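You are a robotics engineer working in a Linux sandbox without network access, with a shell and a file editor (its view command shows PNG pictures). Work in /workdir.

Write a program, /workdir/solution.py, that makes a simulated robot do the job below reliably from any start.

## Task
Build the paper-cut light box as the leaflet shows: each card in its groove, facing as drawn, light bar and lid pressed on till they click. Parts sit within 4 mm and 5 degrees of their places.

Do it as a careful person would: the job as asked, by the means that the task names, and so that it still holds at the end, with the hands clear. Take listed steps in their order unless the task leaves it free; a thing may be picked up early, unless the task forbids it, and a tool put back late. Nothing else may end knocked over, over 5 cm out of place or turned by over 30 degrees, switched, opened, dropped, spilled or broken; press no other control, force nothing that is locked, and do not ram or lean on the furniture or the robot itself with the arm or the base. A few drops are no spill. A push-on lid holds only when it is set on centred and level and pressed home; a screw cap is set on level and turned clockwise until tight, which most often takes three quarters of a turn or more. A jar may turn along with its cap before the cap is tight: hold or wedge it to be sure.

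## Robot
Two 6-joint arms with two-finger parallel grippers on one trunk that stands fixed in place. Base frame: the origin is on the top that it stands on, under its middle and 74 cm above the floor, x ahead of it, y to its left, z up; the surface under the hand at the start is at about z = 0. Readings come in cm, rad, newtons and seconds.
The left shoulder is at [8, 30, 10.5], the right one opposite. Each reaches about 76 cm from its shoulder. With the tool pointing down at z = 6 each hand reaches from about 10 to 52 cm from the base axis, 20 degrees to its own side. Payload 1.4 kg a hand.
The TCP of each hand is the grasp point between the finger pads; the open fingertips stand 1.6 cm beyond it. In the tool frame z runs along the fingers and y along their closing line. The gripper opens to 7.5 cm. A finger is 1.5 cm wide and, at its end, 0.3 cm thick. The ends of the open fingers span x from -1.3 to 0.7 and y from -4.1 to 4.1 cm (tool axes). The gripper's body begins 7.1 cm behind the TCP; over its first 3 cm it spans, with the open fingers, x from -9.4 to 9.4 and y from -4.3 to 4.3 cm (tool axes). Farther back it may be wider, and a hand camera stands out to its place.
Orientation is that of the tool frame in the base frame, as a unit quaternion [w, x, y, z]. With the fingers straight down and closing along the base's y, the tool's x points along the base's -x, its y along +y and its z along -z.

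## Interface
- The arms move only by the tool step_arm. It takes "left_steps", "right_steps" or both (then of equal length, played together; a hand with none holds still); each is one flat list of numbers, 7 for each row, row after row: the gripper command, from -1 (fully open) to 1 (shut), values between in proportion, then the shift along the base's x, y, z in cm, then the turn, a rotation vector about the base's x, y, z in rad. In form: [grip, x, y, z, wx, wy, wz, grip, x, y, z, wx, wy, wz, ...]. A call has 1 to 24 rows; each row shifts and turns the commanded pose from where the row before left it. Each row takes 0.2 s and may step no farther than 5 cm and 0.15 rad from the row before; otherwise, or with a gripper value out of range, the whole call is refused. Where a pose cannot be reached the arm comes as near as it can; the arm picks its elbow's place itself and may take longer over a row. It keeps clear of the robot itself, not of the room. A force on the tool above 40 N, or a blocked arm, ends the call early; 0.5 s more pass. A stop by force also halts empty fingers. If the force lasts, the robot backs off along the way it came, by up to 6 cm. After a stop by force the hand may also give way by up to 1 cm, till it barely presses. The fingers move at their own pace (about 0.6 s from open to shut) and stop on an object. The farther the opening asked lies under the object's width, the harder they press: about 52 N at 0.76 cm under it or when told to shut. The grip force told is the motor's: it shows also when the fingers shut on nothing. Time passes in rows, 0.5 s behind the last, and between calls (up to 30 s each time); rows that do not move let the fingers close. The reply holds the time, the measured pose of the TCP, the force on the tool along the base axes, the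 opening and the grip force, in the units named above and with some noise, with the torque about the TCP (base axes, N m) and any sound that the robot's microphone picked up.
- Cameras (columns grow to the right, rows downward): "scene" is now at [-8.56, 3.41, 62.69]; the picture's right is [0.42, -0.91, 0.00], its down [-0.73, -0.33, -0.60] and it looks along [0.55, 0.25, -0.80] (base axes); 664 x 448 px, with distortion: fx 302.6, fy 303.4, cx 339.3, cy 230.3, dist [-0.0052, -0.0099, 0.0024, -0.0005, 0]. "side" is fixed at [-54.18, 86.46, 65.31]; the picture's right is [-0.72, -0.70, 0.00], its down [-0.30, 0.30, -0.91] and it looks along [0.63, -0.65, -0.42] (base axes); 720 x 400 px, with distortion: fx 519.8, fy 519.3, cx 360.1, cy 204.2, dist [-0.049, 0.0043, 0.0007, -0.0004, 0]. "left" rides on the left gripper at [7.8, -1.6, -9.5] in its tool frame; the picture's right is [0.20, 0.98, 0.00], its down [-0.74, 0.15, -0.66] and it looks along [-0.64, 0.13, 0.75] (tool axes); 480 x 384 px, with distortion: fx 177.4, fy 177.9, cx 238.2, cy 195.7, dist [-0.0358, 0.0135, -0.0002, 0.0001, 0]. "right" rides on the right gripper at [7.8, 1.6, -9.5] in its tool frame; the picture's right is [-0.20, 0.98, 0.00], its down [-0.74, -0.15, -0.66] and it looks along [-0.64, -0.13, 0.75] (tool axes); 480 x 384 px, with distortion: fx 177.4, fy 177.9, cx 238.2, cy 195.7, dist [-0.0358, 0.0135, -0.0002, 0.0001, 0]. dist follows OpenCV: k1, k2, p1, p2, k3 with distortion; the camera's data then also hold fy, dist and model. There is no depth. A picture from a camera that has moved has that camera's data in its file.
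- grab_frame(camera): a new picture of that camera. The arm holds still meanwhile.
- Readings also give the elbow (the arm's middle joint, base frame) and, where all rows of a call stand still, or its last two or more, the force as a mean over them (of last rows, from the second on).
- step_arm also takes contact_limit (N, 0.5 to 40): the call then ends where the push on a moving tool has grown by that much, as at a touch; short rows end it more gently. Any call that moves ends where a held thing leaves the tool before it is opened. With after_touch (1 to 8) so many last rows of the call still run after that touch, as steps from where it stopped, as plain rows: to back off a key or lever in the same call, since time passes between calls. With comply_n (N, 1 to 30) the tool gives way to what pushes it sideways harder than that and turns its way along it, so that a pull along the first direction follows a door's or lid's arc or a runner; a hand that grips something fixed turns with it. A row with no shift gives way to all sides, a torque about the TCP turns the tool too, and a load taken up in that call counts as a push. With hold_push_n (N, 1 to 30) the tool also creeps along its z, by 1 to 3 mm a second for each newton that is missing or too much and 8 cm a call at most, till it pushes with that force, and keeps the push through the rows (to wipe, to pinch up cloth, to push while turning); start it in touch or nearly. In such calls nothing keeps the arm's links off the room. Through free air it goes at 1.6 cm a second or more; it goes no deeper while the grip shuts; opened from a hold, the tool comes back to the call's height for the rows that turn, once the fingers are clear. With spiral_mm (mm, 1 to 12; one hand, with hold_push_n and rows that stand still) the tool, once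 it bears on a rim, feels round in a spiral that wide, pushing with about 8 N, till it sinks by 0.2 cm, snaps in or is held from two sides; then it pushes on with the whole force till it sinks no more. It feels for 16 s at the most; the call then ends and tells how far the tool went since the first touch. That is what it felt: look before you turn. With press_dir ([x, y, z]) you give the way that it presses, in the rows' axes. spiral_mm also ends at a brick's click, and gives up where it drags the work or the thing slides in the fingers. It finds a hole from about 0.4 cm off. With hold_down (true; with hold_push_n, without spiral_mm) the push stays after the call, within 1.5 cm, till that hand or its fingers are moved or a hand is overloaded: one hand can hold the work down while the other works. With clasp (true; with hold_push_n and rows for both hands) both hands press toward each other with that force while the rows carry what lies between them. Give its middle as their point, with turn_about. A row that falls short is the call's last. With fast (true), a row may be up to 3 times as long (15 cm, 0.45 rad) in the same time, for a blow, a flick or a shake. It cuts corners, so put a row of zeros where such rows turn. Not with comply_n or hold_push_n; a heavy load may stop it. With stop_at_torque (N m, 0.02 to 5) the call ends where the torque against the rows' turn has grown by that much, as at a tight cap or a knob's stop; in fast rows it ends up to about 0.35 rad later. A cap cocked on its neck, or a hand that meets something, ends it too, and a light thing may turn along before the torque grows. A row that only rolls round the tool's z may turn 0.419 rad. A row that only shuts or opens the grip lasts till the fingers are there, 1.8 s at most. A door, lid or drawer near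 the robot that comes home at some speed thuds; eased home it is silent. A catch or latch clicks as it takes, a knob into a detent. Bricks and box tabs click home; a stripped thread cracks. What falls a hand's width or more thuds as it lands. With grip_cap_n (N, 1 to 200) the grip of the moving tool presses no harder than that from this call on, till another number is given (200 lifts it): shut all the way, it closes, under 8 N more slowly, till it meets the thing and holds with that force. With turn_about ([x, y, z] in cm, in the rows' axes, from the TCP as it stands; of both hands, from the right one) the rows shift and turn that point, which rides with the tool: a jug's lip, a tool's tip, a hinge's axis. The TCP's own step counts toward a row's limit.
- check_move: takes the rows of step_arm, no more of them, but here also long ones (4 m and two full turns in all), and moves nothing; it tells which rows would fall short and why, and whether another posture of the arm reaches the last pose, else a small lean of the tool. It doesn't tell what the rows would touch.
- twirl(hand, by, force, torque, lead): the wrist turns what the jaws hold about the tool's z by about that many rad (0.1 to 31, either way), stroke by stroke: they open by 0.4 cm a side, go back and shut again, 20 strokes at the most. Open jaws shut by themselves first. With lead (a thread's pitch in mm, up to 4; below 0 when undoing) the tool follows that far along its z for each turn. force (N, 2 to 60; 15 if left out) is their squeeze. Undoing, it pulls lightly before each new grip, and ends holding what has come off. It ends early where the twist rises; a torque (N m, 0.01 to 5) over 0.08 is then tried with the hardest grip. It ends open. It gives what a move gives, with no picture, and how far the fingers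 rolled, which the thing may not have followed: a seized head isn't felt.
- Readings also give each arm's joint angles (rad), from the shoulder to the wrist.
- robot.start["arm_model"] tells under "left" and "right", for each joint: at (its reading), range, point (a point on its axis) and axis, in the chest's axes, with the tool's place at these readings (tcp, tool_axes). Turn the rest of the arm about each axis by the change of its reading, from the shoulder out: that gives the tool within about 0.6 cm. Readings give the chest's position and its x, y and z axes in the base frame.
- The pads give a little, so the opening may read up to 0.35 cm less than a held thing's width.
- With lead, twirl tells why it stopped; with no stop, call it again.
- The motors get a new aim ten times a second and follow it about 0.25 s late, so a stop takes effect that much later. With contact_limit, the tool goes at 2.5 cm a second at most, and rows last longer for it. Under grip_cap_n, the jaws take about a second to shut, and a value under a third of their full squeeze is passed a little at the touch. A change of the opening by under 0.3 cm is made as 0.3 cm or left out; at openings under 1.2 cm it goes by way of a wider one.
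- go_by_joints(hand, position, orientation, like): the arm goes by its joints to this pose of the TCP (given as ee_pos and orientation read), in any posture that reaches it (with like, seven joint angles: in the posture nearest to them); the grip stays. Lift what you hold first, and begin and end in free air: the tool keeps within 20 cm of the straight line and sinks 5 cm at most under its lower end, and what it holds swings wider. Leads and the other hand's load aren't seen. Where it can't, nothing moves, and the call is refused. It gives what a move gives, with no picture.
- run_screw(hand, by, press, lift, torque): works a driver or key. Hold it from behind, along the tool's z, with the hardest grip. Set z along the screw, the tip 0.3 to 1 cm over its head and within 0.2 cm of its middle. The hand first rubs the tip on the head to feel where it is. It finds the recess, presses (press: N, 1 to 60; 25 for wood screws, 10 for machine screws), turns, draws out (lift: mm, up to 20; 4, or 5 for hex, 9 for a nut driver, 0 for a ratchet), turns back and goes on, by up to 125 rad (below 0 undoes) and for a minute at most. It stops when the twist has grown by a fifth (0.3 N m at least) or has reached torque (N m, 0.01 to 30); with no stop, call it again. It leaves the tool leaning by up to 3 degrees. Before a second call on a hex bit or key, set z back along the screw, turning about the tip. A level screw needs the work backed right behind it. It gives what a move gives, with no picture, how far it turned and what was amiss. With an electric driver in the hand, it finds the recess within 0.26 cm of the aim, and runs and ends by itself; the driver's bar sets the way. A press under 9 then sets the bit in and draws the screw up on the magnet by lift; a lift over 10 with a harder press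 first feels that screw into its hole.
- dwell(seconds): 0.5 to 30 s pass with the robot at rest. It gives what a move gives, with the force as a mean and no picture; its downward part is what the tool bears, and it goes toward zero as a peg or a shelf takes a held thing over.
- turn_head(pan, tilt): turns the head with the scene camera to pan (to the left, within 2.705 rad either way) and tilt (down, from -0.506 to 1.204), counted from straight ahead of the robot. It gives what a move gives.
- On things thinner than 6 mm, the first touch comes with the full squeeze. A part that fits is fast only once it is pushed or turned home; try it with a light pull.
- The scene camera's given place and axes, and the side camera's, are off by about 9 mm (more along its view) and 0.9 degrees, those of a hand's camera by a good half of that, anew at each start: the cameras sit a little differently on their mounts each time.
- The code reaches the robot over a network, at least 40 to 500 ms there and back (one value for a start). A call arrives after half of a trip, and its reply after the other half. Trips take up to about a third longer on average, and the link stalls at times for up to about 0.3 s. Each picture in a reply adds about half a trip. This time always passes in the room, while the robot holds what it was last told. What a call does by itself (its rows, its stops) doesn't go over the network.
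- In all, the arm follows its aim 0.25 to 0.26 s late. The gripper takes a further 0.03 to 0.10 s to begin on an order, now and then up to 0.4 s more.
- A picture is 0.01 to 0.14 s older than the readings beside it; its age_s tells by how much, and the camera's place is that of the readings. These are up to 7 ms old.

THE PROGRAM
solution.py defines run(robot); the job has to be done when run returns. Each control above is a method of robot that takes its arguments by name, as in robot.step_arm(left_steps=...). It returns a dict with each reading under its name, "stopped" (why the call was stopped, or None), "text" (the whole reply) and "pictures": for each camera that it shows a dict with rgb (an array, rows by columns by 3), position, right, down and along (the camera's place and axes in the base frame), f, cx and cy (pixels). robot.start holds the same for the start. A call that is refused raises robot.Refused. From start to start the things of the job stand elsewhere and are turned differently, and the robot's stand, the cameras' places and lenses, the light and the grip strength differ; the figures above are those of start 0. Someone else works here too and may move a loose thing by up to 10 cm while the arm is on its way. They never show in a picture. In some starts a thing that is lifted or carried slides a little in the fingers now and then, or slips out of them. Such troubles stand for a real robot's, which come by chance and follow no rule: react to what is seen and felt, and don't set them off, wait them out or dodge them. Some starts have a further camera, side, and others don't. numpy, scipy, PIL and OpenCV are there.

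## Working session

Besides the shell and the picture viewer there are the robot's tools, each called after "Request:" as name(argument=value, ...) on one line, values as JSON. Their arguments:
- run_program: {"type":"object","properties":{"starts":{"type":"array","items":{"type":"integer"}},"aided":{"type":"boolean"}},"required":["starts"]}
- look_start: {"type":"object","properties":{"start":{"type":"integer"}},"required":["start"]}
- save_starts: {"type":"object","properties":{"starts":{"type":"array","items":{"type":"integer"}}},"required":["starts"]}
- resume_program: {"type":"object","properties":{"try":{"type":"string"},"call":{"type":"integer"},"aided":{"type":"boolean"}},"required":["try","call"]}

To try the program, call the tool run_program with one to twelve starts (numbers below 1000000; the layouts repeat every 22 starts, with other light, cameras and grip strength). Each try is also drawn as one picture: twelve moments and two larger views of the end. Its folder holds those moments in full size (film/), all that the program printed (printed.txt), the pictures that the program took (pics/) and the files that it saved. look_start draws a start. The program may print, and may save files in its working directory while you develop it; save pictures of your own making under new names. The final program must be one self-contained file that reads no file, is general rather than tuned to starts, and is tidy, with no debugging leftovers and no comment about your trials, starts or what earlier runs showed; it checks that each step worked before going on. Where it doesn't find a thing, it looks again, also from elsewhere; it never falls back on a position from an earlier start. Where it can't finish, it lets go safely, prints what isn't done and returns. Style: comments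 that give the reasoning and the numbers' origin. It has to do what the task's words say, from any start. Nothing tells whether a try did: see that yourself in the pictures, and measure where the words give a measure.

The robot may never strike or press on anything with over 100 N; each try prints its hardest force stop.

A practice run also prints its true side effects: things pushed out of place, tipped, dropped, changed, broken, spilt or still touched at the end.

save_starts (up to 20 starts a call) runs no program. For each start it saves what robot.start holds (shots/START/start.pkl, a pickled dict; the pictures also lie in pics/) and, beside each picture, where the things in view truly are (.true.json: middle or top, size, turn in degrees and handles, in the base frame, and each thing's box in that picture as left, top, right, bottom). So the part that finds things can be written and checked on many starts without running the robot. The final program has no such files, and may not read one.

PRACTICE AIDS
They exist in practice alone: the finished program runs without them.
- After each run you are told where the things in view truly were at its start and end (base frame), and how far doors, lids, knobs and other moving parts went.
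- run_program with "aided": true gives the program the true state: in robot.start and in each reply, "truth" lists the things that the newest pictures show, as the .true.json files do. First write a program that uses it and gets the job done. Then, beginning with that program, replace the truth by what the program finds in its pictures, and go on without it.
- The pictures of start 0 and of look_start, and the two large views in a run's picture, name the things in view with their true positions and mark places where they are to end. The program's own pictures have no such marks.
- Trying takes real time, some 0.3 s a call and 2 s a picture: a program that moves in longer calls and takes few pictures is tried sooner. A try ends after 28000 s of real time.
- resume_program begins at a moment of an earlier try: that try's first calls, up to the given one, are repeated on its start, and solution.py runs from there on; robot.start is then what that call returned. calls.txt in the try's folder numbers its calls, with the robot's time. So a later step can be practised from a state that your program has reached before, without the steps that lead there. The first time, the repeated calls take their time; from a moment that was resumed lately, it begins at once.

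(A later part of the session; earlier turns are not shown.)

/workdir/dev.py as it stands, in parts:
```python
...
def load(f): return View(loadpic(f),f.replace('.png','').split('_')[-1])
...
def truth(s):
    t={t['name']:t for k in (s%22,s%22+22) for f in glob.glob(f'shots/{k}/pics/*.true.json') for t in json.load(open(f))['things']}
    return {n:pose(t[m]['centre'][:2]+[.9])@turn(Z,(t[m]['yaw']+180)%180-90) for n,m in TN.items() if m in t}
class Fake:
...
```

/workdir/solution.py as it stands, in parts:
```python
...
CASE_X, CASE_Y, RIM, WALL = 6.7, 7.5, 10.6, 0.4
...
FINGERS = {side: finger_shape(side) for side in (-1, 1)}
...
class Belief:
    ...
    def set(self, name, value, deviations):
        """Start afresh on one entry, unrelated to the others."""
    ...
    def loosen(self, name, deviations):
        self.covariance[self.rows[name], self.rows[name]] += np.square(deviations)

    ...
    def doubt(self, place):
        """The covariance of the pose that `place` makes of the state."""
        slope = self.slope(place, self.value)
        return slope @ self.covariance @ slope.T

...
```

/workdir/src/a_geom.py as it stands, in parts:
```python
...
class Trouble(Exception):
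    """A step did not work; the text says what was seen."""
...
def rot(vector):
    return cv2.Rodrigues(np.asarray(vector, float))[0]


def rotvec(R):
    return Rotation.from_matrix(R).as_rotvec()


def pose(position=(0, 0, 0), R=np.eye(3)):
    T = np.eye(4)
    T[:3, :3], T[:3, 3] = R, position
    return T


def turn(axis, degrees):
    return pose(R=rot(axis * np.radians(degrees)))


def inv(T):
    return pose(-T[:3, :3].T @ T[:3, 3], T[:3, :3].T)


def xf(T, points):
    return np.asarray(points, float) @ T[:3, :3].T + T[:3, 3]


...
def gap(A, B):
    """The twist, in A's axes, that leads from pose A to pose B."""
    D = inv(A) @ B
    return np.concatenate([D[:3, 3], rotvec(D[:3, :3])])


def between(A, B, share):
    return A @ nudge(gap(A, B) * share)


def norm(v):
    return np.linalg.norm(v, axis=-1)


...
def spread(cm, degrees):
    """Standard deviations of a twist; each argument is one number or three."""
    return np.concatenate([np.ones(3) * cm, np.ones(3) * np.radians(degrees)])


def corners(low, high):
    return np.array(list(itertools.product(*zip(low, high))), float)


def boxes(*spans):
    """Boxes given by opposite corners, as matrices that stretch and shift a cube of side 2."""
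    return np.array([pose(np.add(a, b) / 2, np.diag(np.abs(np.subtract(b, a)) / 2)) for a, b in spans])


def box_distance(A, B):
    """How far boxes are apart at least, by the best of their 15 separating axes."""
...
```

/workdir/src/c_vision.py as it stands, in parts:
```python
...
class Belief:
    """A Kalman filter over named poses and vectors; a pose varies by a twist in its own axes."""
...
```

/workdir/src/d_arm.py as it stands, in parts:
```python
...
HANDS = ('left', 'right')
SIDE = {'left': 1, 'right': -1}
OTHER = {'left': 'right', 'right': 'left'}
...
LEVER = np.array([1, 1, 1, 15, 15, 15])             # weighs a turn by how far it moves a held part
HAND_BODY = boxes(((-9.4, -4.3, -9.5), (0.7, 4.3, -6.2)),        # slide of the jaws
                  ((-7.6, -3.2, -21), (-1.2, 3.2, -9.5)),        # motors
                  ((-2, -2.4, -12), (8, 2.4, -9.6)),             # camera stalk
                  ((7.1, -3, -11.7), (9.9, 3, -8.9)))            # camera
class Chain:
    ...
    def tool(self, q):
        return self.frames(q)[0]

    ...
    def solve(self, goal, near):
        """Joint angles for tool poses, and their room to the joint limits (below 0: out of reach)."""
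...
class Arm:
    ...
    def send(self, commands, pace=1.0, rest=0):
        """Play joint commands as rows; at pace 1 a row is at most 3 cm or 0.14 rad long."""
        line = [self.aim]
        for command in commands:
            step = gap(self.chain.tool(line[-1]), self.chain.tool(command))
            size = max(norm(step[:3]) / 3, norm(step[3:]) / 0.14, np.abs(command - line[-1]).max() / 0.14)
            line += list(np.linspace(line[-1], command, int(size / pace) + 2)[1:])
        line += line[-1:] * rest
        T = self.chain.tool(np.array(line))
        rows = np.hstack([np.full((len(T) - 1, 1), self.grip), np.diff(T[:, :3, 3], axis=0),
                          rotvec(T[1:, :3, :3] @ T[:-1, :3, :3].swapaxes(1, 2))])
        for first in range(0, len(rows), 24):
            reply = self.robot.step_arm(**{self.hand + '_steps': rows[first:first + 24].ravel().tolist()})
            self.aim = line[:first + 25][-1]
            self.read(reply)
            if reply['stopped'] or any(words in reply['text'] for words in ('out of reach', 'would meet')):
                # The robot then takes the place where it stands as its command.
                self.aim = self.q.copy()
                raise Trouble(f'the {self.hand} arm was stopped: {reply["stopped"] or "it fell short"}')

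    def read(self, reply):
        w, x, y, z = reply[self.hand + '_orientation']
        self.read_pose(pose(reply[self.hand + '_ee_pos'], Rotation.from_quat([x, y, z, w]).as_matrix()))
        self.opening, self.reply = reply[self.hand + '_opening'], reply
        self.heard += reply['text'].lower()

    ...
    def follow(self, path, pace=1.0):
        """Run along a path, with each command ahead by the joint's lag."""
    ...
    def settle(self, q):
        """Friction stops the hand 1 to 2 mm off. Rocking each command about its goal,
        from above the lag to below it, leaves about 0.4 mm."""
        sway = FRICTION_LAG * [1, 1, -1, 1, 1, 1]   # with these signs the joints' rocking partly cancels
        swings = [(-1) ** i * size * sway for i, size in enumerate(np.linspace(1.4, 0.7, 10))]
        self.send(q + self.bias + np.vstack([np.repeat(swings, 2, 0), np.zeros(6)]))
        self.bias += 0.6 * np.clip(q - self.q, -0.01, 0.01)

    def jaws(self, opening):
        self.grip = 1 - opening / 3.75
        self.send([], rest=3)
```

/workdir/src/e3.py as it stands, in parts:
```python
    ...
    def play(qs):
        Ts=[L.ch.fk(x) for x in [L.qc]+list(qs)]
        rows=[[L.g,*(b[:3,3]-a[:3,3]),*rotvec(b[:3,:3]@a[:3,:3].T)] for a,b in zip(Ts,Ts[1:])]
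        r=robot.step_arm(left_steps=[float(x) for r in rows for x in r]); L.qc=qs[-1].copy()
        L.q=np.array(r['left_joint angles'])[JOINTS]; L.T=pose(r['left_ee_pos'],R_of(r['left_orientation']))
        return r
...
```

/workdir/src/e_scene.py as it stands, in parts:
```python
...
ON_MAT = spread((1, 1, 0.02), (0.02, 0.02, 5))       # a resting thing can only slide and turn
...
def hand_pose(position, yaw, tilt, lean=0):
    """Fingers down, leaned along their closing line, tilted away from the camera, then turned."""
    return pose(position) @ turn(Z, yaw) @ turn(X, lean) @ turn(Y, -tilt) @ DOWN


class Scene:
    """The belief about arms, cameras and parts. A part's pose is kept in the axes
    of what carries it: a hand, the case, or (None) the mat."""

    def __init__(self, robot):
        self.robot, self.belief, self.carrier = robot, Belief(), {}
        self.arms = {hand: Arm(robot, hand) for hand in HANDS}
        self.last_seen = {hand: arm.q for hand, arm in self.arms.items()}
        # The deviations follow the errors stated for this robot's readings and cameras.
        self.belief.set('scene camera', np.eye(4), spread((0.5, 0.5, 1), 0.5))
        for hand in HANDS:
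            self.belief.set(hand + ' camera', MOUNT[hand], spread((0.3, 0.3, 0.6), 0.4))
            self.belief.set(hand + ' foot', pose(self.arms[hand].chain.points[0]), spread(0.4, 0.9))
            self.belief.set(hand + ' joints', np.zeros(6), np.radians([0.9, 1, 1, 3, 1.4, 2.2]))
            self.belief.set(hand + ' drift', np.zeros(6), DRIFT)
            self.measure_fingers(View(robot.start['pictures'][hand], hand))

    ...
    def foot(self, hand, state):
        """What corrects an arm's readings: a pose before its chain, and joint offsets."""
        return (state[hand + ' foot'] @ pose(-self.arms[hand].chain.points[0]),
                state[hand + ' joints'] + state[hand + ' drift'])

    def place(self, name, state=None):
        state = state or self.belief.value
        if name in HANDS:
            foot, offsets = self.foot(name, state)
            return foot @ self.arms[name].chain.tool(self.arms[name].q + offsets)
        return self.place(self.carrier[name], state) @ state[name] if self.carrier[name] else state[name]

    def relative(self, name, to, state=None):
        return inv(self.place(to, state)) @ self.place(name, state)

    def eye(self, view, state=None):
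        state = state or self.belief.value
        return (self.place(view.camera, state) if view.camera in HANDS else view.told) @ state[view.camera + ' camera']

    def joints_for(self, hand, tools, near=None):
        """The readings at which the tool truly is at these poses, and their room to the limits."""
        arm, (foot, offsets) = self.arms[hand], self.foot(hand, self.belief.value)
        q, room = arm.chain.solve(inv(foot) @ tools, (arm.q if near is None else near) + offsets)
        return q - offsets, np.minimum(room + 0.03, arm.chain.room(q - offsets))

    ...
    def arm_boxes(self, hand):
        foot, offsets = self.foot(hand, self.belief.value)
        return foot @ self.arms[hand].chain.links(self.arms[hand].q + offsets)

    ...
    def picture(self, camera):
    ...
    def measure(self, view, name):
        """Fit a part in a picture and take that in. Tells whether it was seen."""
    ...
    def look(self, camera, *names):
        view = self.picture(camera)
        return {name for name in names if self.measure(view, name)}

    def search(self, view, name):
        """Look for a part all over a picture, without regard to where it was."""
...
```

```bash
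cd /workdir && cat > src/f_plan.py <<'E'
# ------------------------------------------------------------------- planning

ROOM = 0.06                                         # kept to the joint limits, as commands run ahead
FIXTURES = boxes(((-100, -150, -20), (150, 150, MAT)),           # table and mats
                 ((-8, -8, 0), (8, 8, 7)), ((-12, -4, 0), (3, 4, 70)),          # the head's stand
                 ((1, 25, 0), (11, 35, 14)), ((1, -35, 0), (11, -25, 14)))      # the arms' feet
ROUND_CASE = np.vstack([LEAFLETS, boxes(((-7.9, -8.7, 0), (7.9, 8.7, 0.8)),     # its jig
                                        ((-12, -110, 0), (24, -34, 4)))])       # the next mat's things
RACK = boxes(((-0.9, -5.2, 0), (0.9, 5.2, 1.4)))


def hand_boxes(opening):
    return np.vstack([HAND_BODY] + [pose(side * opening / 2 * Y) @ finger.boxes for side, finger in FINGERS.items()])


def least_distance(moving, fixed):
    """For each stack of moving boxes, its distance to the fixed ones (coarse beyond 4 cm)."""
    A, B = np.broadcast_arrays(moving[:, :, None], fixed[..., None, :, :, :])
    distance = (np.abs(A[..., :3, 3] - B[..., :3, 3]) - np.abs(moving[:, :, None, :3, :3]).sum(-1)
                - np.abs(fixed[..., None, :, :3, :3]).sum(-1)).max(-1)
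    near = distance < 4
    distance[near] = np.maximum(distance[near], box_distance(A[near], B[near]))
    return distance.min((1, 2))


class Space:
    """The free space of one arm with what it holds, as things stand now."""

    def __init__(self, scene, hand, opening=None, without=None):
        self.chain, (self.foot, self.offsets) = scene.arms[hand].chain, scene.foot(hand, scene.belief.value)
        other = OTHER[hand]
        own = [hand_boxes(scene.arms[hand].opening if opening is None else opening)]
        fixed = [FIXTURES, scene.place('case') @ ROUND_CASE, scene.arm_boxes(other),
                 scene.place(other) @ hand_boxes(scene.arms[other].opening)]
        fixed += [T @ RACK for name, T in scene.racks.items() if name != without]
        for name, carrier in scene.carrier.items():
            if name != without and carrier == hand:
                own.append(scene.belief[name] @ SHAPES[name].boxes)
            elif name != without:
                fixed.append(scene.place(name) @ SHAPES[name].boxes)
        self.own, self.fixed = np.vstack(own), np.vstack(fixed)

    def clearance(self, q):
        if len(q) > 200:
            return np.concatenate([self.clearance(half) for half in np.array_split(q, 2)])
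        links = self.foot @ self.chain.links(q + self.offsets)
        hand = (self.foot @ self.chain.tool(q + self.offsets))[:, None] @ self.own
        return np.minimum(least_distance(np.concatenate([hand, links[:, 1:]], 1), self.fixed),
                          least_distance(hand, links[:, :1]))

    def route(self, start, goal):
        """Corners of a way in joint space, as far from all things as can be found (RRT-connect)."""
        ends, dice = np.array([start, goal]), np.random.default_rng(0)
        at_ends, room = self.clearance(ends), min(ROOM, self.chain.room(ends).min()) - 1e-6

        def advance(a, b):
            # Near an end that is itself close to something, it is enough to draw away from that.
            line = np.linspace(a, b, int(norm(b - a) / 0.03) + 2)
            need = np.minimum(margin, (0.85 * at_ends - 0.02 + 3 * norm(line[:, None] - ends)).min(1))
            blocked = np.flatnonzero((self.clearance(line) < need) | (self.chain.room(line) < room))
            return (b, True) if len(blocked) == 0 else (line[max(blocked[0] - 2, 0)], False)

        def connect():
            trees = [[start]], [[goal]]             # each node is kept as its way from the root
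            for count in range(400):
                target = dice.normal(start + dice.random() * (goal - start), dice.uniform(0.1, 0.6))
                target = np.clip(target, self.chain.low + ROOM, self.chain.high - ROOM) if count else goal
                for tree in trees[::-1] if count % 2 else trees:
                    way = tree[norm(np.array([way[-1] for way in tree]) - target).argmin()]
                    target, arrived = advance(way[-1], target)
                    tree.append(way + [target])
                if arrived:
                    return trees[0][-1] + trees[1][-1][-2::-1]
            return None

        for margin in (2.5, 1.6, 0.9):
            if advance(start, goal)[1]:
                return [goal]
            way = connect()
            if way:
                break
        else:
            raise Trouble('there is no free way for the arm')
        for _ in range(4):
            fine = [q for a, b in zip(way, way[1:]) for q in np.linspace(a, b, 4)[:-1]] + way[-1:]
            way = [fine.pop()]
            while fine:
                fine = fine[:next((i for i, q in enumerate(fine) if advance(way[-1], q)[1]), len(fine)) + 1]
                way.append(fine.pop())
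        return way[1:]


# How a part is handled: the opening to come in with, the width it is held at,
# and how far above its place the hand stops first.
Handling = namedtuple('Handling', 'opening width rise')
HANDLING = {**dict.fromkeys(CARDS, Handling(2.4, 2 * CARD_X, 2.6)),
            'bar': Handling(3.2, 2 * BAR_X, 3.0), 'lid': Handling(4.2, 2 * KNOB_RADIUS, 3.0)}
Grip = namedtuple('Grip', 'hand tool lean q worth')


def grips_on(name, any_hold):
    """Tool poses in the part's axes, with their lean and a cost.

    Cards and bar are pinched by their faces from above, best in the middle. At a
    tilt of 15 degrees a push straight down passes through the soft wrist."""
    if name in CARDS:
        depth, choices = CARD_Z - 1.2, ((-90, 90), range(0, 52, 3), np.arange(-5, 5.1, 0.5), [0])
    elif name == 'lid':
        depth, choices = LID_Z + 0.35, (range(-180, 180, 15), range(0, 45, 3), [0], [0])
    elif any_hold:
        depth, choices = 0.4, ((-90, 90), range(-20, 50, 10), range(-5, 6), range(-30, 31, 5))
    else:
        depth, choices = 0.4, ((-90, 90), range(0, 32, 3), (-1, 0, 1), [0])
    for yaw, tilt, y, lean in itertools.product(*choices):
        height = depth + 0.65 * abs(np.sin(np.radians(tilt))) * (name not in CARDS)
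        yield (hand_pose((0, y, height), yaw, tilt, lean) @ pose(-FINGERTIP * Z), lean,
               (y / 5) ** 2 + ((tilt - 15) / 25) ** 2 + abs(lean) / 15)


def choose_grip(scene, name, origin, stations, any_hold=False):
    """The best grip, or None, with which a hand can take a part at `origin` and hold it at the stations."""
    tools, leans, costs = map(np.array, zip(*grips_on(name, any_hold)))
    how, best = HANDLING[name], None
    stops = [(pose(how.rise * Z) @ origin, how.opening), (origin, how.opening)] + [(T, how.width) for T in stations]
    for hand, arm in scene.arms.items():
        left, q, angles = np.arange(len(tools)), arm.chain.at, np.zeros((len(stops), len(tools), 6))
        room, clear = np.full(len(tools), 0.16), np.full(len(tools), 1.3)
        for i, (T, opening) in enumerate(stops):
            angles[i, left], here = scene.joints_for(hand, T @ tools[left], q)
            room[left] = np.minimum(room[left], here)
            left = left[here > ROOM]
            if len(left) and (i < 2 or any_hold):
                clear[left] = np.minimum(clear[left], Space(scene, hand, opening, name).clearance(angles[i, left]))
                left = left[clear[left] > 0.2]
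            if len(left) == 0:
                break
        worth = 25 * room + 4 * clear - costs
        for i in left:
            if best is None or worth[i] > best.worth:
                best = Grip(hand, tools[i], leans[i], angles[:, i], worth[i])
    return best


E
python - <<'E'
s=open('/workdir/src/e_scene.py').read()
s=s.replace("self.robot, self.belief, self.carrier = robot, Belief(), {}","self.robot, self.belief, self.carrier, self.racks = robot, Belief(), {}, {}")
open('/workdir/src/e_scene.py','w').write(s)
E
cat >> dev.py <<'E'
def world(s):
    S=Scene(Fake(s))
    for n,T in truth(s).items():
        S.belief.set(n,T,ON_MAT/10); S.carrier[n]=None
        if n in CARDS: S.racks[n]=T
    for h,a in S.arms.items(): a.q=a.chain.solve(hand_pose((38,30*SIDE[h],22),0,25),a.q)[0]
    return S
def gdesc(g):
    if g is None: return 'None'
    T=g.tool; return '%s yaw %d tilt %d y %.1f lean %d worth %.1f'%(g.hand,np.degrees(np.arctan2(-T[0,1],T[1,1])),np.degrees(np.arctan2(-T[2,0],-T[2,2])),xf(T,[0,0,1.65])[1],g.lean,g.worth)
E
cat > t14.py <<'E'
exec(open('dev.py').read())
for s in(0,2):
    S=world(s); C=S.place('case')
    for n in [*CARDS,'lid']:
        t=time.time(); g=choose_grip(S,n,S.place(n),[C@pose((11.7 if n!='lid' else 2.5)*Z)@SEATS[n],C@SEATS[n]]); print(s,n,gdesc(g),g and S.arms[g.hand].chain.room(g.q),'%.1fs'%(time.time()-t),end=' ')
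        a=S.arms[g.hand]; a.opening=2.4; t=time.time(); r=Space(S,g.hand).route(a.q,g.q[0]); print(len(r),end=' ')
        S.belief.value[n]=inv(g.tool); S.carrier[n]=g.hand; a.opening=.2; sp=Space(S,g.hand); r=[g.q[0]]+sp.route(g.q[0],g.q[2]); print(len(r)-1,'%.1fs'%(time.time()-t),'len %.2f/%.2f'%(norm(np.diff(r,axis=0)).sum(),norm(r[-1]-r[0])),sp.clearance(np.array(r)))
        S.belief.value[n]=SEATS[n]; S.carrier[n]='case'
for s in range(22):
    S=world(s); C=S.place('case'); n='bar'
    if n not in S.carrier: print(s,'no truth'); continue
    B=S.place(n); print(s,B[:2,3],round(np.degrees(rotvec(B[:3,:3])[2])),end=' ')
    G=[choose_grip(S,n,B@turn(Z,f),[C@pose(4*Z)@SEATS[n],C@SEATS[n]]) for f in(0,180)]; print([gdesc(g) for g in G])
    if not any(G): print('     any:',[gdesc(choose_grip(S,n,B@turn(Z,f),[C@pose((15,0,3)),C@pose((15,0,0))],True)) for f in(0,180)])
E
python t14.py
```

```text
0 sky left yaw -90 tilt 26 y -5.0 lean 0 worth 6.5 [0.1  0.21 0.1  0.58] 0.2s 1 2 0.1s len 1.27/1.20 [1.2  3.05 1.5 ]
0 hill right yaw 90 tilt 33 y -0.5 lean 0 worth 8.7 [0.59 0.69 0.18 0.74] 0.2s 1 2 0.2s len 1.80/1.69 [1.2 2.9 1.5]
0 fir right yaw 90 tilt 33 y 0.0 lean 0 worth 8.7 [0.57 0.67 0.19 0.76] 0.3s 1 2 0.1s len 1.65/1.54 [1.2  4.58 1.5 ]
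0 tree None None 0.1s Traceback (most recent call last):
  File "/workdir/t14.py", line 6, in <module>
    a=S.arms[g.hand]; a.opening=2.4; t=time.time(); r=Space(S,g.hand).route(a.q,g.q[0]); print(len(r),end=' ')
             ^^^^^^
AttributeError: 'NoneType' object has no attribute 'hand'
```

```bash
cd /workdir && cat > t15.py <<'E'
exec(open('dev.py').read())
S=world(0); C=S.place('case'); h='left'; ch=S.arms[h].chain
for n in('tree','mount'):
  for yaw in(-90,90):
    for y in(-5,-2.5,0):
      for tilt in ((15,20,25,30) if yaw<0 else (-25,)):
        G=hand_pose((0,y,8.8),yaw,tilt)@pose(-FINGERTIP*Z); o=[]
        for T in(pose(2.6*Z)@S.place(n),S.place(n),C@pose(11.7*Z)@SEATS[n],C@pose(11.5*Z)@SEATS[n]@turn(X,6)):
            q,r=S.joints_for(h,T@G,ch.at); m=np.minimum(q-ch.low,ch.high-q); o.append('%5.2f(j%d) c%.1f'%(r,m.argmin()+1,Space(S,h,2.4,n).clearance(q[None])[0]))
        print(n,yaw,y,tilt,*o)
E
python t15.py
```

```text
tree -90 -5 15  0.08(j4) c2.5  0.18(j4) c2.0 -0.04(j4) c7.5 -0.10(j4) c6.0
tree -90 -5 20  0.05(j4) c2.5  0.15(j4) c2.0  0.04(j4) c8.3 -0.02(j4) c7.1
tree -90 -5 25  0.02(j4) c2.5  0.12(j4) c2.0  0.11(j4) c7.9  0.06(j4) c8.3
tree -90 -5 30 -0.01(j4) c2.5  0.09(j4) c1.9  0.18(j4) c5.4  0.13(j4) c8.2
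tree -90 -2.5 15  0.04(j4) c2.5  0.14(j4) c2.0 -0.05(j4) c8.3 -0.10(j4) c7.1
tree -90 -2.5 20  0.01(j4) c2.5  0.11(j4) c2.0  0.01(j4) c4.0 -0.03(j4) c8.2
tree -90 -2.5 25 -0.03(j4) c2.5  0.08(j4) c2.0  0.07(j4) c5.9  0.03(j4) c8.0
tree -90 -2.5 30 -0.07(j4) c2.5  0.03(j4) c1.9  0.13(j4) c7.2  0.10(j4) c4.7
tree -90 0 15  0.01(j4) c2.5  0.11(j4) c2.0 -0.06(j4) c4.5 -0.12(j4) c8.2
tree -90 0 20 -0.02(j4) c2.5  0.08(j4) c2.0 -0.01(j4) c6.4 -0.06(j4) c8.0
tree -90 0 25 -0.06(j4) c2.5  0.04(j4) c2.0  0.03(j4) c6.3 -0.00(j4) c5.1
tree -90 0 30 -0.11(j4) c2.5 -0.06(j6) c1.9  0.08(j4) c6.2  0.05(j4) c6.6
tree 90 -5 -25  0.05(j4) c2.2  0.16(j4) c0.9 -0.10(j6) c6.0 -0.18(j6) c6.2
tree 90 -2.5 -25  0.03(j4) c2.2  0.14(j4) c0.9  0.02(j6) c6.0 -0.08(j6) c6.1
tree 90 0 -25  0.01(j4) c2.2  0.12(j4) c0.9  0.00(j4) c6.1 -0.02(j4) c6.0
mount -90 -5 15  0.13(j4) c2.5  0.23(j4) c2.0 -0.02(j4) c4.8 -0.08(j4) c4.1
mount -90 -5 20  0.11(j4) c2.5  0.21(j4) c2.0  0.06(j4) c4.5  0.00(j4) c4.9
mount -90 -5 25  0.09(j4) c2.5  0.19(j4) c2.0  0.13(j4) c4.3  0.08(j4) c4.7
mount -90 -5 30  0.05(j4) c2.5  0.16(j4) c1.9  0.20(j4) c4.1  0.15(j4) c4.4
mount -90 -2.5 15  0.10(j4) c2.5  0.20(j4) c2.0 -0.03(j4) c4.5 -0.09(j4) c4.8
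mount -90 -2.5 20  0.07(j4) c2.5  0.18(j4) c2.0  0.03(j4) c4.2 -0.02(j4) c4.6
mount -90 -2.5 25  0.04(j4) c2.5  0.14(j4) c2.0  0.09(j4) c4.0  0.05(j4) c4.4
mount -90 -2.5 30  0.00(j4) c2.5  0.11(j4) c1.9  0.15(j4) c4.4  0.11(j4) c4.1
mount -90 0 15  0.07(j4) c2.5  0.18(j4) c2.0 -0.06(j4) c4.2 -0.11(j4) c4.6
mount -90 0 20  0.04(j4) c2.5  0.14(j4) c2.0 -0.00(j4) c4.5 -0.05(j4) c4.3
mount -90 0 25  0.00(j4) c2.5  0.10(j4) c2.0  0.05(j4) c4.3  0.01(j4) c4.1
mount -90 0 30 -0.04(j4) c2.5  0.04(j6) c1.9  0.09(j4) c4.1  0.06(j4) c4.5
mount 90 -5 -25  0.11(j4) c2.2  0.21(j4) c0.9 -0.22(j6) c6.9 -0.31(j6) c4.8
mount 90 -2.5 -25  0.08(j4) c2.2  0.18(j4) c0.9 -0.09(j6) c5.7 -0.20(j6) c6.7
mount 90 0 -25  0.05(j4) c2.2  0.15(j4) c0.9 -0.03(j4) c4.1 -0.07(j6) c4.6
```

```bash
cd /workdir && python - <<'E'
s=open('src/f_plan.py').read()
s=s.replace("ROOM = 0.06 ","ROOM = 0.035")
s=s.replace("stops = [(pose(how.rise * Z) @ origin, how.opening), (origin, how.opening)] +","stops = [(origin, how.opening)] +")
s=s.replace("(i < 2 or any_hold)","(i == 0 or any_hold)").replace("np.full(len(tools), 0.16)","np.full(len(tools), 0.14)")
s=s.replace('''Grip = namedtuple('Grip', 'hand tool lean q worth')
''','''Grip = namedtuple('Grip', 'hand tool lean q worth')


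def card_entry(name, side):
    """A card's way into its grooves, in the case's axes.

    The groove mouths forgive 2.5 mm across the card, but along it there is 1 mm
    of play and no lead-in. So the corner on one side goes in first, well clear
    of the wall, and slides out to the wall; the other then has all the play.
    While only in the mouths the card leans a little, which the wrist reaches better."""
    def held(corner_y, depth, slope, lean):
        return (pose((SEATS[name][0, 3], side * corner_y, RIM - depth)) @ turn(Y, -lean) @ turn(X, -side * slope)
                @ pose(-side * CARD_Y * Y))
    return [held(6.75, -0.6, 6, 4), held(6.78, 0.4, 6, 3), held(7.0, 0.9, 6, 2), held(7.04, 1.7, 2, 1),
            held(7.0, 4, 0, 0)]
''')
s=s.replace('''def choose_grip(scene, name, origin, stations, any_hold=False):
    """The best grip, or None, with which a hand can take a part at `origin` and hold it at the stations."""''','''def choose_grip(scene, name, origin, stations, any_hold=False):
    """The best grip, or None, with which a hand can take a part at `origin` and hold it at its stations."""''')
s=s.replace('''    stops = [(origin, how.opening)] + [(T, how.width) for T in stations]
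    for hand, arm in scene.arms.items():
''','''    for hand, arm in scene.arms.items():
        stops = [(origin, how.opening)] + [(scene.place('case') @ T, how.width) for T in stations(hand)]
''')
open('src/f_plan.py','w').write(s)
s=open('src/d_arm.py').read()
s=s.replace("        for command in commands:\n            step","        for command in np.clip(np.reshape(commands, (-1, 6)), self.chain.low + 0.004, self.chain.high - 0.004):\n            step")
open('src/d_arm.py','w').write(s)
E
cat > src/g_job.py <<'E'
# -------------------------------------------------------------------- the job

def lower_corners(name, T):
    shape = SHAPES[name]
    return xf(T, corners(shape.low, shape.high)[::2])


def offset_from(name, T, goal):
    """How far a part's lower corners are from where they should be, by axis."""
    return np.abs(lower_corners(name, T) - lower_corners(name, goal)).max(0)


class Builder:
    def __init__(self, robot):
        self.robot, self.scene = robot, Scene(robot)
        self.arms, self.belief = self.scene.arms, self.scene.belief

    # Moving.

    def joints(self, hand, T, near=None):
        q, room = self.scene.joints_for(hand, T, near)
        if np.min(room) < 0.015:
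            raise Trouble(f'a pose is out of the {hand} arm\'s reach')
        return q

    def travel(self, hand, q):
        """Through free space; the repeated corners keep the arm from cutting them."""
        arm = self.arms[hand]
        arm.follow(np.repeat(Space(self.scene, hand).route(arm.q, q), 2, 0), pace=0.8)

    def straight(self, hand, *tools, pace=0.3):
        line = [self.scene.place(hand)]
        for T in tools:
            start, count = line[-1], int(norm(gap(line[-1], T) * LEVER) / 0.6) + 2
            line += [between(start, T, share) for share in np.linspace(0, 1, count + 1)[1:]]
        self.arms[hand].follow(self.joints(hand, np.array(line[1:])), pace)

    def tool_for(self, name, goal):
        """The tool pose that puts a held part at a pose in the case's axes."""
        return self.scene.place('case') @ goal @ inv(self.belief[name])

    def carry(self, name, *goals, pace=0.3):
        self.straight(self.scene.carrier[name], *[self.tool_for(name, goal) for goal in goals], pace=pace)

    def parked(self, hand):
        """High over its own side, where the arm hides nothing from the head."""
        return self.joints(hand, hand_pose((37, 30 * SIDE[hand], 23), 0, 28), self.arms[hand].chain.at)

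    # Finding.

    def survey(self):
        scene = self.scene
        for hand, arm in self.arms.items():
            self.straight(hand, pose(3 * Z) @ scene.place(hand) @ turn(Y, -8), pace=0.5)
            arm.follow([self.parked(hand)])
        self.robot.turn_head(pan=0.2, tilt=1.0)
        view = scene.picture('scene')
        if not scene.search(view, 'case'):
            raise Trouble('the case was not found')
        for name in ('lid', *CARDS, 'bar'):
            if scene.search(view, name) and name in CARDS:
                scene.racks[name] = scene.place(name)
        for hand in HANDS:
            for back, yaw in ((12, 50), (3, 90)):
                spot = scene.place('case') @ hand_pose((3, back * SIDE[hand], 20), -yaw * SIDE[hand], 35)
                self.travel(hand, self.joints(hand, spot))
                scene.look(hand, 'case')
            self.travel(hand, self.parked(hand))

    def find(self, name):
        scene = self.scene
        view = scene.picture('scene')
        scene.measure(view, 'case')
        if (name in scene.carrier and scene.measure(view, name)) or scene.search(view, name):
            return
        for hand in HANDS:
            for x, y, yaw in ((38, 36, -60), (40, 22, 60), (22, 22, 95), (24, 46, -50), (22, 15, -90)):
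                q, room = scene.joints_for(hand, np.array([hand_pose((x, y * SIDE[hand], 17), yaw * SIDE[hand], tilt, lean)
                                                           for tilt in (0, 10, 20) for lean in (-15, 0, 15)]),
                                           self.arms[hand].chain.at)
                self.travel(hand, q[np.argmax(np.minimum(room, 0.08))])
                view = scene.picture(hand)
                scene.measure(view, 'case')
                if scene.search(view, name):
                    return
            self.travel(hand, self.parked(hand))
        raise Trouble(f'the {name} was not found')

    # Taking.

    def raised(self, hand, T, rise, near=None):
        """A pose above this one. Where the wrist is near its limit, the tool
        swings about the fingertips as it rises, in the plane of the fingers."""
        options = np.array([pose(rise * Z) @ T @ pose(FINGERTIP * Z) @ turn(Y, swing) @ pose(-FINGERTIP * Z)
                            for swing in (0, 4, -4, 8, -8, 12, -12, 16, 20)])
        return options[np.minimum(self.scene.joints_for(hand, options, near)[1], 0.06).argmax()]

    def take(self, name, grip):
        scene, hand, arm, how = self.scene, grip.hand, self.arms[grip.hand], HANDLING[name]
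        arm.jaws(how.opening)

        def goal():
            return (upright(scene.place(name)) if name in CARDS else scene.place(name)) @ grip.tool

        self.travel(hand, self.joints(hand, self.raised(hand, goal(), how.rise, grip.q[0]), grip.q[0]))
        if name not in scene.look(hand, 'case', name):
            raise Trouble(f'the {name} is not where it was')
        self.straight(hand, self.raised(hand, goal(), 1.8), goal())
        for _ in range(3):
            scene.look(hand, 'case', name)
            miss = gap(scene.place(hand), goal())
            trace('note', 'grasp miss', miss)
            if abs(miss[1]) < 0.12 and norm(miss[:3]) < 0.25:
                break
            self.straight(hand, goal())
        arm.jaws(how.width + 0.7)
        arm.jaws(0)
        trace('note', 'opening', arm.opening)
        self.belief.set(name, inv(grip.tool), spread((0.1, 0.3, 0.3), (2, 1.5 + abs(grip.lean) / 2, 1.5)))
        scene.carrier[name] = hand
        self.straight(hand, self.raised(hand, scene.place(hand), how.rise))
        self.watch(name, 3)

    def watch(self, name, slide=1.0):
        """Look at a held part and the case; gives the part's pose in the case's axes."""
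        scene = self.scene
        self.belief.loosen(name, slide * spread((0.005, 0.04, 0.04), (0.3, 0.08, 0.08)))
        self.belief.loosen('case', ON_MAT * 0.03)
        seen = [scene.look(camera, 'case', name) for camera in (scene.carrier[name], *self.cameras)]
        trace('held', name)
        if not any(name in names for names in seen):
            raise Trouble(f'the {name} is not in the fingers')
        return scene.relative(name, 'case')

    def line_up(self, name, goal, tolerance):
        hand = self.scene.carrier[name]
        self.watch(name, 3)
        self.carry(name, goal)
        for _ in range(6):
            self.arms[hand].settle(self.joints(hand, self.tool_for(name, goal)))
            miss = offset_from(name, self.watch(name), goal)
            trace('note', 'line up', miss)
            if (miss < tolerance).all():
                return
        raise Trouble(f'the {name} could not be lined up')

    def let_go(self, name, opening, rise):
        scene, hand = self.scene, self.scene.carrier[name]
        self.arms[hand].jaws(opening)
        self.belief.set(name, SEATS[name], spread((0.05, 0.1, 0.3), (1, 0.3, 0.2)))
        scene.carrier[name] = 'case'
        self.straight(hand, self.raised(hand, scene.place(hand), rise))
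        self.belief.set('case', upright(scene.place('case')), ON_MAT * 0.2)
        for camera in (hand, 'scene'):
            scene.look(camera, 'case', name)
        trace('note', 'SEATED ' + name, gap(SEATS[name], self.belief[name]))

    def fit_card(self, name):
        scene = self.scene
        self.find(name)
        grip = choose_grip(scene, name, upright(scene.place(name)), lambda hand: card_entry(name, SIDE[hand]))
        trace('grip', name, grip)
        self.travel(OTHER[grip.hand], self.parked(OTHER[grip.hand]))
        self.take(name, grip)
        hover, dipped, at_wall, entered, guided = card_entry(name, SIDE[grip.hand])
        self.travel(grip.hand, self.joints(grip.hand, self.raised(grip.hand, self.tool_for(name, hover), 0.8, grip.q[1]), grip.q[1]))
        self.line_up(name, hover, (0.1, 0.15, 0.25))
        self.carry(name, dipped, at_wall)
        self.watch(name)
        self.carry(name, entered)
        self.watch(name)
        self.carry(name, guided)
        self.watch(name)
        self.carry(name, pose(1.8 * Z) @ SEATS[name])
        self.watch(name)
        self.let_go(name, 0.9, 3)

    cameras = ('scene',)


E
cat >> src/a_geom.py <<'E'
E
python - <<'E'
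s=open('/workdir/src/e_scene.py').read()
s=s.replace('''class Scene:''','''def upright(T):
    """The nearest pose that stands level on the mat."""
    return pose((*T[:2, 3], MAT), rot(np.arctan2(-T[0, 1], T[1, 1]) * Z))


class Scene:''')
open('/workdir/src/e_scene.py','w').write(s)
E
cat > tr.py <<'E'

import pickle, traceback, time
np.set_printoptions(precision=2,suppress=True,linewidth=200)
def tw(t): return np.r_[t[:3],np.degrees(t[3:])]
class TR: log=open('trace.txt','w'); ims={}; B=None; n=0; calls=0; clock=0; rec=[]
def say(*a): print('[%d %.0fs]'%(TR.calls,TR.clock),*a,file=TR.log,flush=True)
class Spy:
    def __init__(s,r): s.r=r; s.start=r.start; s.Refused=r.Refused
    def __getattr__(s,k):
        def f(**kw):
            TR.calls+=1; r=getattr(s.r,k)(**kw); TR.clock=r.get('clock',TR.clock)
            TR.rec.append((k,kw,{a:({c:{x:y for x,y in p.items() if x!='rgb'} for c,p in b.items()} if a=='pictures' else b) for a,b in r.items()}))
            if k!='grab_frame':
                ex=[l for l in r['text'].split('\n') if l and not l.startswith(('clock','left_','right_','chest','head')) and 'joints allow' not in l]
                if ex: say('!!',ex)
            return r
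        return f
def trace(k,*a):
    S=TR.B.scene if TR.B else None
    if k=='fit':
        v,n,f,e,moved=a; say('  fit',v.camera,n,'%.2f'%f.support,len(f.worth),tw(gap(e,f.M)),'MOVED' if moved else '')
        TR.ims.setdefault('%03d_%s'%(TR.calls,v.camera),[]).append((n,f.outline.uv.astype(np.float32),f.worth.astype(np.float16),f.M))
    elif k=='candidate':
        n,T,sc,f=a
        if sc>.55: say('  cand',n,T[:2,3],'%.2f %.2f'%(sc,f.support if f else 0))
    elif k=='held':
        n=a[0]; T=S.relative(n,'case'); c=lower_corners(n,T); C=S.place('case'); d=S.belief.doubt(lambda s:S.relative(n,'case',s))
        say('held',n,'ends',(c[0]+c[2])/2-[SEATS[n][0,3],0,RIM],(c[1]+c[3])/2-[SEATS[n][0,3],0,RIM],'rot',np.degrees(rotvec(T[:3,:3])),'sd',tw(np.sqrt(np.diag(d))),'case',tw(gap(np.eye(4),C)),'F',S.arms[S.carrier[n]].reply[S.carrier[n]+'_wrist_force'])
    elif k=='grip':
        n,g=a
        if g is None: say('grip',n,None); return
        T=g.tool; say('== grip',n,'%s yaw %d tilt %d y %.1f lean %d worth %.1f'%(g.hand,np.degrees(np.arctan2(-T[0,1],T[1,1])),np.degrees(np.arctan2(-T[2,0],-T[2,2])),xf(T,[0,0,1.65])[1],g.lean,g.worth),'room',S.arms[g.hand].chain.room(g.q),'offs',np.degrees(S.belief[g.hand+' joints']))
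    else: say(*[tw(x) if getattr(x,'shape',0)==(6,) else x for x in a])
def traced(job):
    def run(robot):
        init=Builder.__init__
        def hook(s,r): init(s,r); TR.B=s
        Builder.__init__=hook; t=time.process_time()
        try: job(Spy(robot))
        except Exception: say(traceback.format_exc()); print(traceback.format_exc()[-300:])
        finally: say('cpu',time.process_time()-t); pickle.dump((TR.ims,TR.rec,robot.start),open('trace.pkl','wb'))
    return run
E
cat > x2.py <<'E'
@traced
def run(robot):
    B=Builder(robot); B.survey()
    for n in ('sky','hill'): B.fit_card(n)
E
cat > show.py <<'E'
import sys,pickle,cv2,numpy as np,glob
# usage: show.py rundir cols scale call numbers...   (crops round the fits)
d=sys.argv[1]; cols=int(sys.argv[2]); size=int(sys.argv[3]); ims=pickle.load(open(f'runs/{d}/trace.pkl','rb'))[0]; out=[]
for k in sys.argv[4:]:
    raw=k.endswith('r'); full=k.endswith('f'); k=k.rstrip('rf')
    f=glob.glob(f'runs/{d}/pics/{int(k):03d}_*.png')[0]; key=f.split('/')[-1][:-4]; im=cv2.imread(f); F=ims.get(key,[])
    lo,hi=np.zeros(2),np.array(im.shape[1::-1])
    if F and not full: P=np.vstack([x[1] for x in F]); lo,hi=np.maximum(P.min(0)-15,0),np.minimum(P.max(0)+15,hi)
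    lo,hi=lo.astype(int),hi.astype(int); sc=size/(hi-lo).max(); im=cv2.resize(im[lo[1]:hi[1],lo[0]:hi[0]],None,fx=sc,fy=sc,interpolation=cv2.INTER_CUBIC)
    im=(255*(im/255.)**.8).astype(np.uint8)
    if not raw:
        for n,uv,w,M in F:
            for u,x in zip(uv,w): cv2.circle(im,tuple(((u-lo+.5)*sc*16-8).astype(int)),12,((0,255,0) if n=='case' else (0,255,255)) if x>.35 else (0,0,255),-1,cv2.LINE_AA,4)
    if key[-4:] in('left','ight'): im=im[::-1,::-1].copy()
    cv2.putText(im,key,(4,14),0,.5,(255,0,255),1); out.append(im)
H=max(i.shape[0] for i in out);W=max(i.shape[1] for i in out); M=np.zeros((-(-len(out)//cols)*H,cols*W,3),np.uint8)
for k,i in enumerate(out): M[k//cols*H:k//cols*H+i.shape[0],k%cols*W:k%cols*W+i.shape[1]]=i
cv2.imwrite('v/a.png',M)
E
cat src/[a-g]_*.py tr.py x2.py > solution.py
```

```text
(no output)
```

Request:
run_program(starts=[10], aided=true)

```text
start 10: the program ran to its end; ended at 211 s after 95 calls; force stops 0; side effects: none; picture: runs/010_start10/film.png
truly, at the start (base frame, cm): scalloped mount middle [27.3, 33.5, 5.9], turned -90.0 degrees; grass layer middle [32.4, 33.5, 5.9], turned -90.0 degrees; owl layer middle [18.3, -7.5, 5.9], turned -90.0 degrees; tree layer middle [22.8, 33.5, 5.9], turned -90.0 degrees; fir layer middle [28.2, -7.5, 5.9], turned -90.0 degrees; hill layer middle [23.4, -7.5, 5.9], turned -90.0 degrees; sky layer middle [37.0, 33.5, 5.9], turned -90.0 degrees; battery light bar middle [38.3, 15.0, 1.7], turned -85.0 degrees; light box lid middle [39.1, -7.5, 2.4], turned -90.0 degrees; washi tape roll middle [42.9, -41.0, 1.7], turned -90.0 degrees; pink page frame middle [27.5, -29.5, 1.9], turned -90.0 degrees; light box leaflet middle [59.4, 17.6, 13.3],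 turned -90.0 degrees; sequin pot middle [42.9, -49.0, 2.0], turned -90.0 degrees; light box case middle [25.0, 13.0, 6.2], turned -90.0 degrees; teal cover front middle [26.9, -46.9, 3.3], turned to 12.0 degrees (shut 90.0, open 0.0); teal cover spine middle [26.9, -54.8, 1.9], turned to -0.0 degrees (shut 90.0, open 0.0)
truly, at the end (base frame, cm): scalloped mount middle [27.3, 33.5, 5.9], turned -90.0 degrees; grass layer middle [32.4, 33.5, 5.9], turned -90.0 degrees; owl layer middle [18.3, -7.5, 5.9], turned -90.0 degrees; tree layer middle [22.8, 33.5, 5.9], turned -90.0 degrees; fir layer middle [28.2, -7.5, 5.9], turned -90.0 degrees; hill layer middle [25.8, 12.9, 6.3], turned -90.0 degrees; sky layer middle [27.1, 13.0, 6.3], turned -90.0 degrees; battery light bar middle [38.3, 15.0, 1.7], turned -85.0 degrees; light box lid middle [39.1, -7.5, 2.4], turned -90.0 degrees; light box case middle [25.0, 13.0, 6.2], turned -90.0 degrees; pink page frame middle [27.5, -29.5, 1.9], turned -90.0 degrees; washi tape roll middle [42.9, -41.0, 1.7], turned -90.0 degrees; teal cover front middle [26.9, -46.9, 3.3], turned to 12.0 degrees (shut 90.0, open 0.0); sequin pot middle [42.9, -49.0, 2.0], turned -90.0 degrees; light box leaflet middle [59.4, 17.6, 13.3], turned -90.0 degrees; teal cover spine middle [26.9, -54.8, 1.9], turned to -0.0 degrees (shut 90.0, open 0.0)
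truly, parts that move: teal cover front turns from 90 (shut) to 0 (open) degrees: 12 at the start, 12 to 12 on the way, 12 at the end; teal cover spine turns from 90 (shut) to 0 (open) degrees: -0 at the start, -0 to -0 on the way, -0 at the end
```

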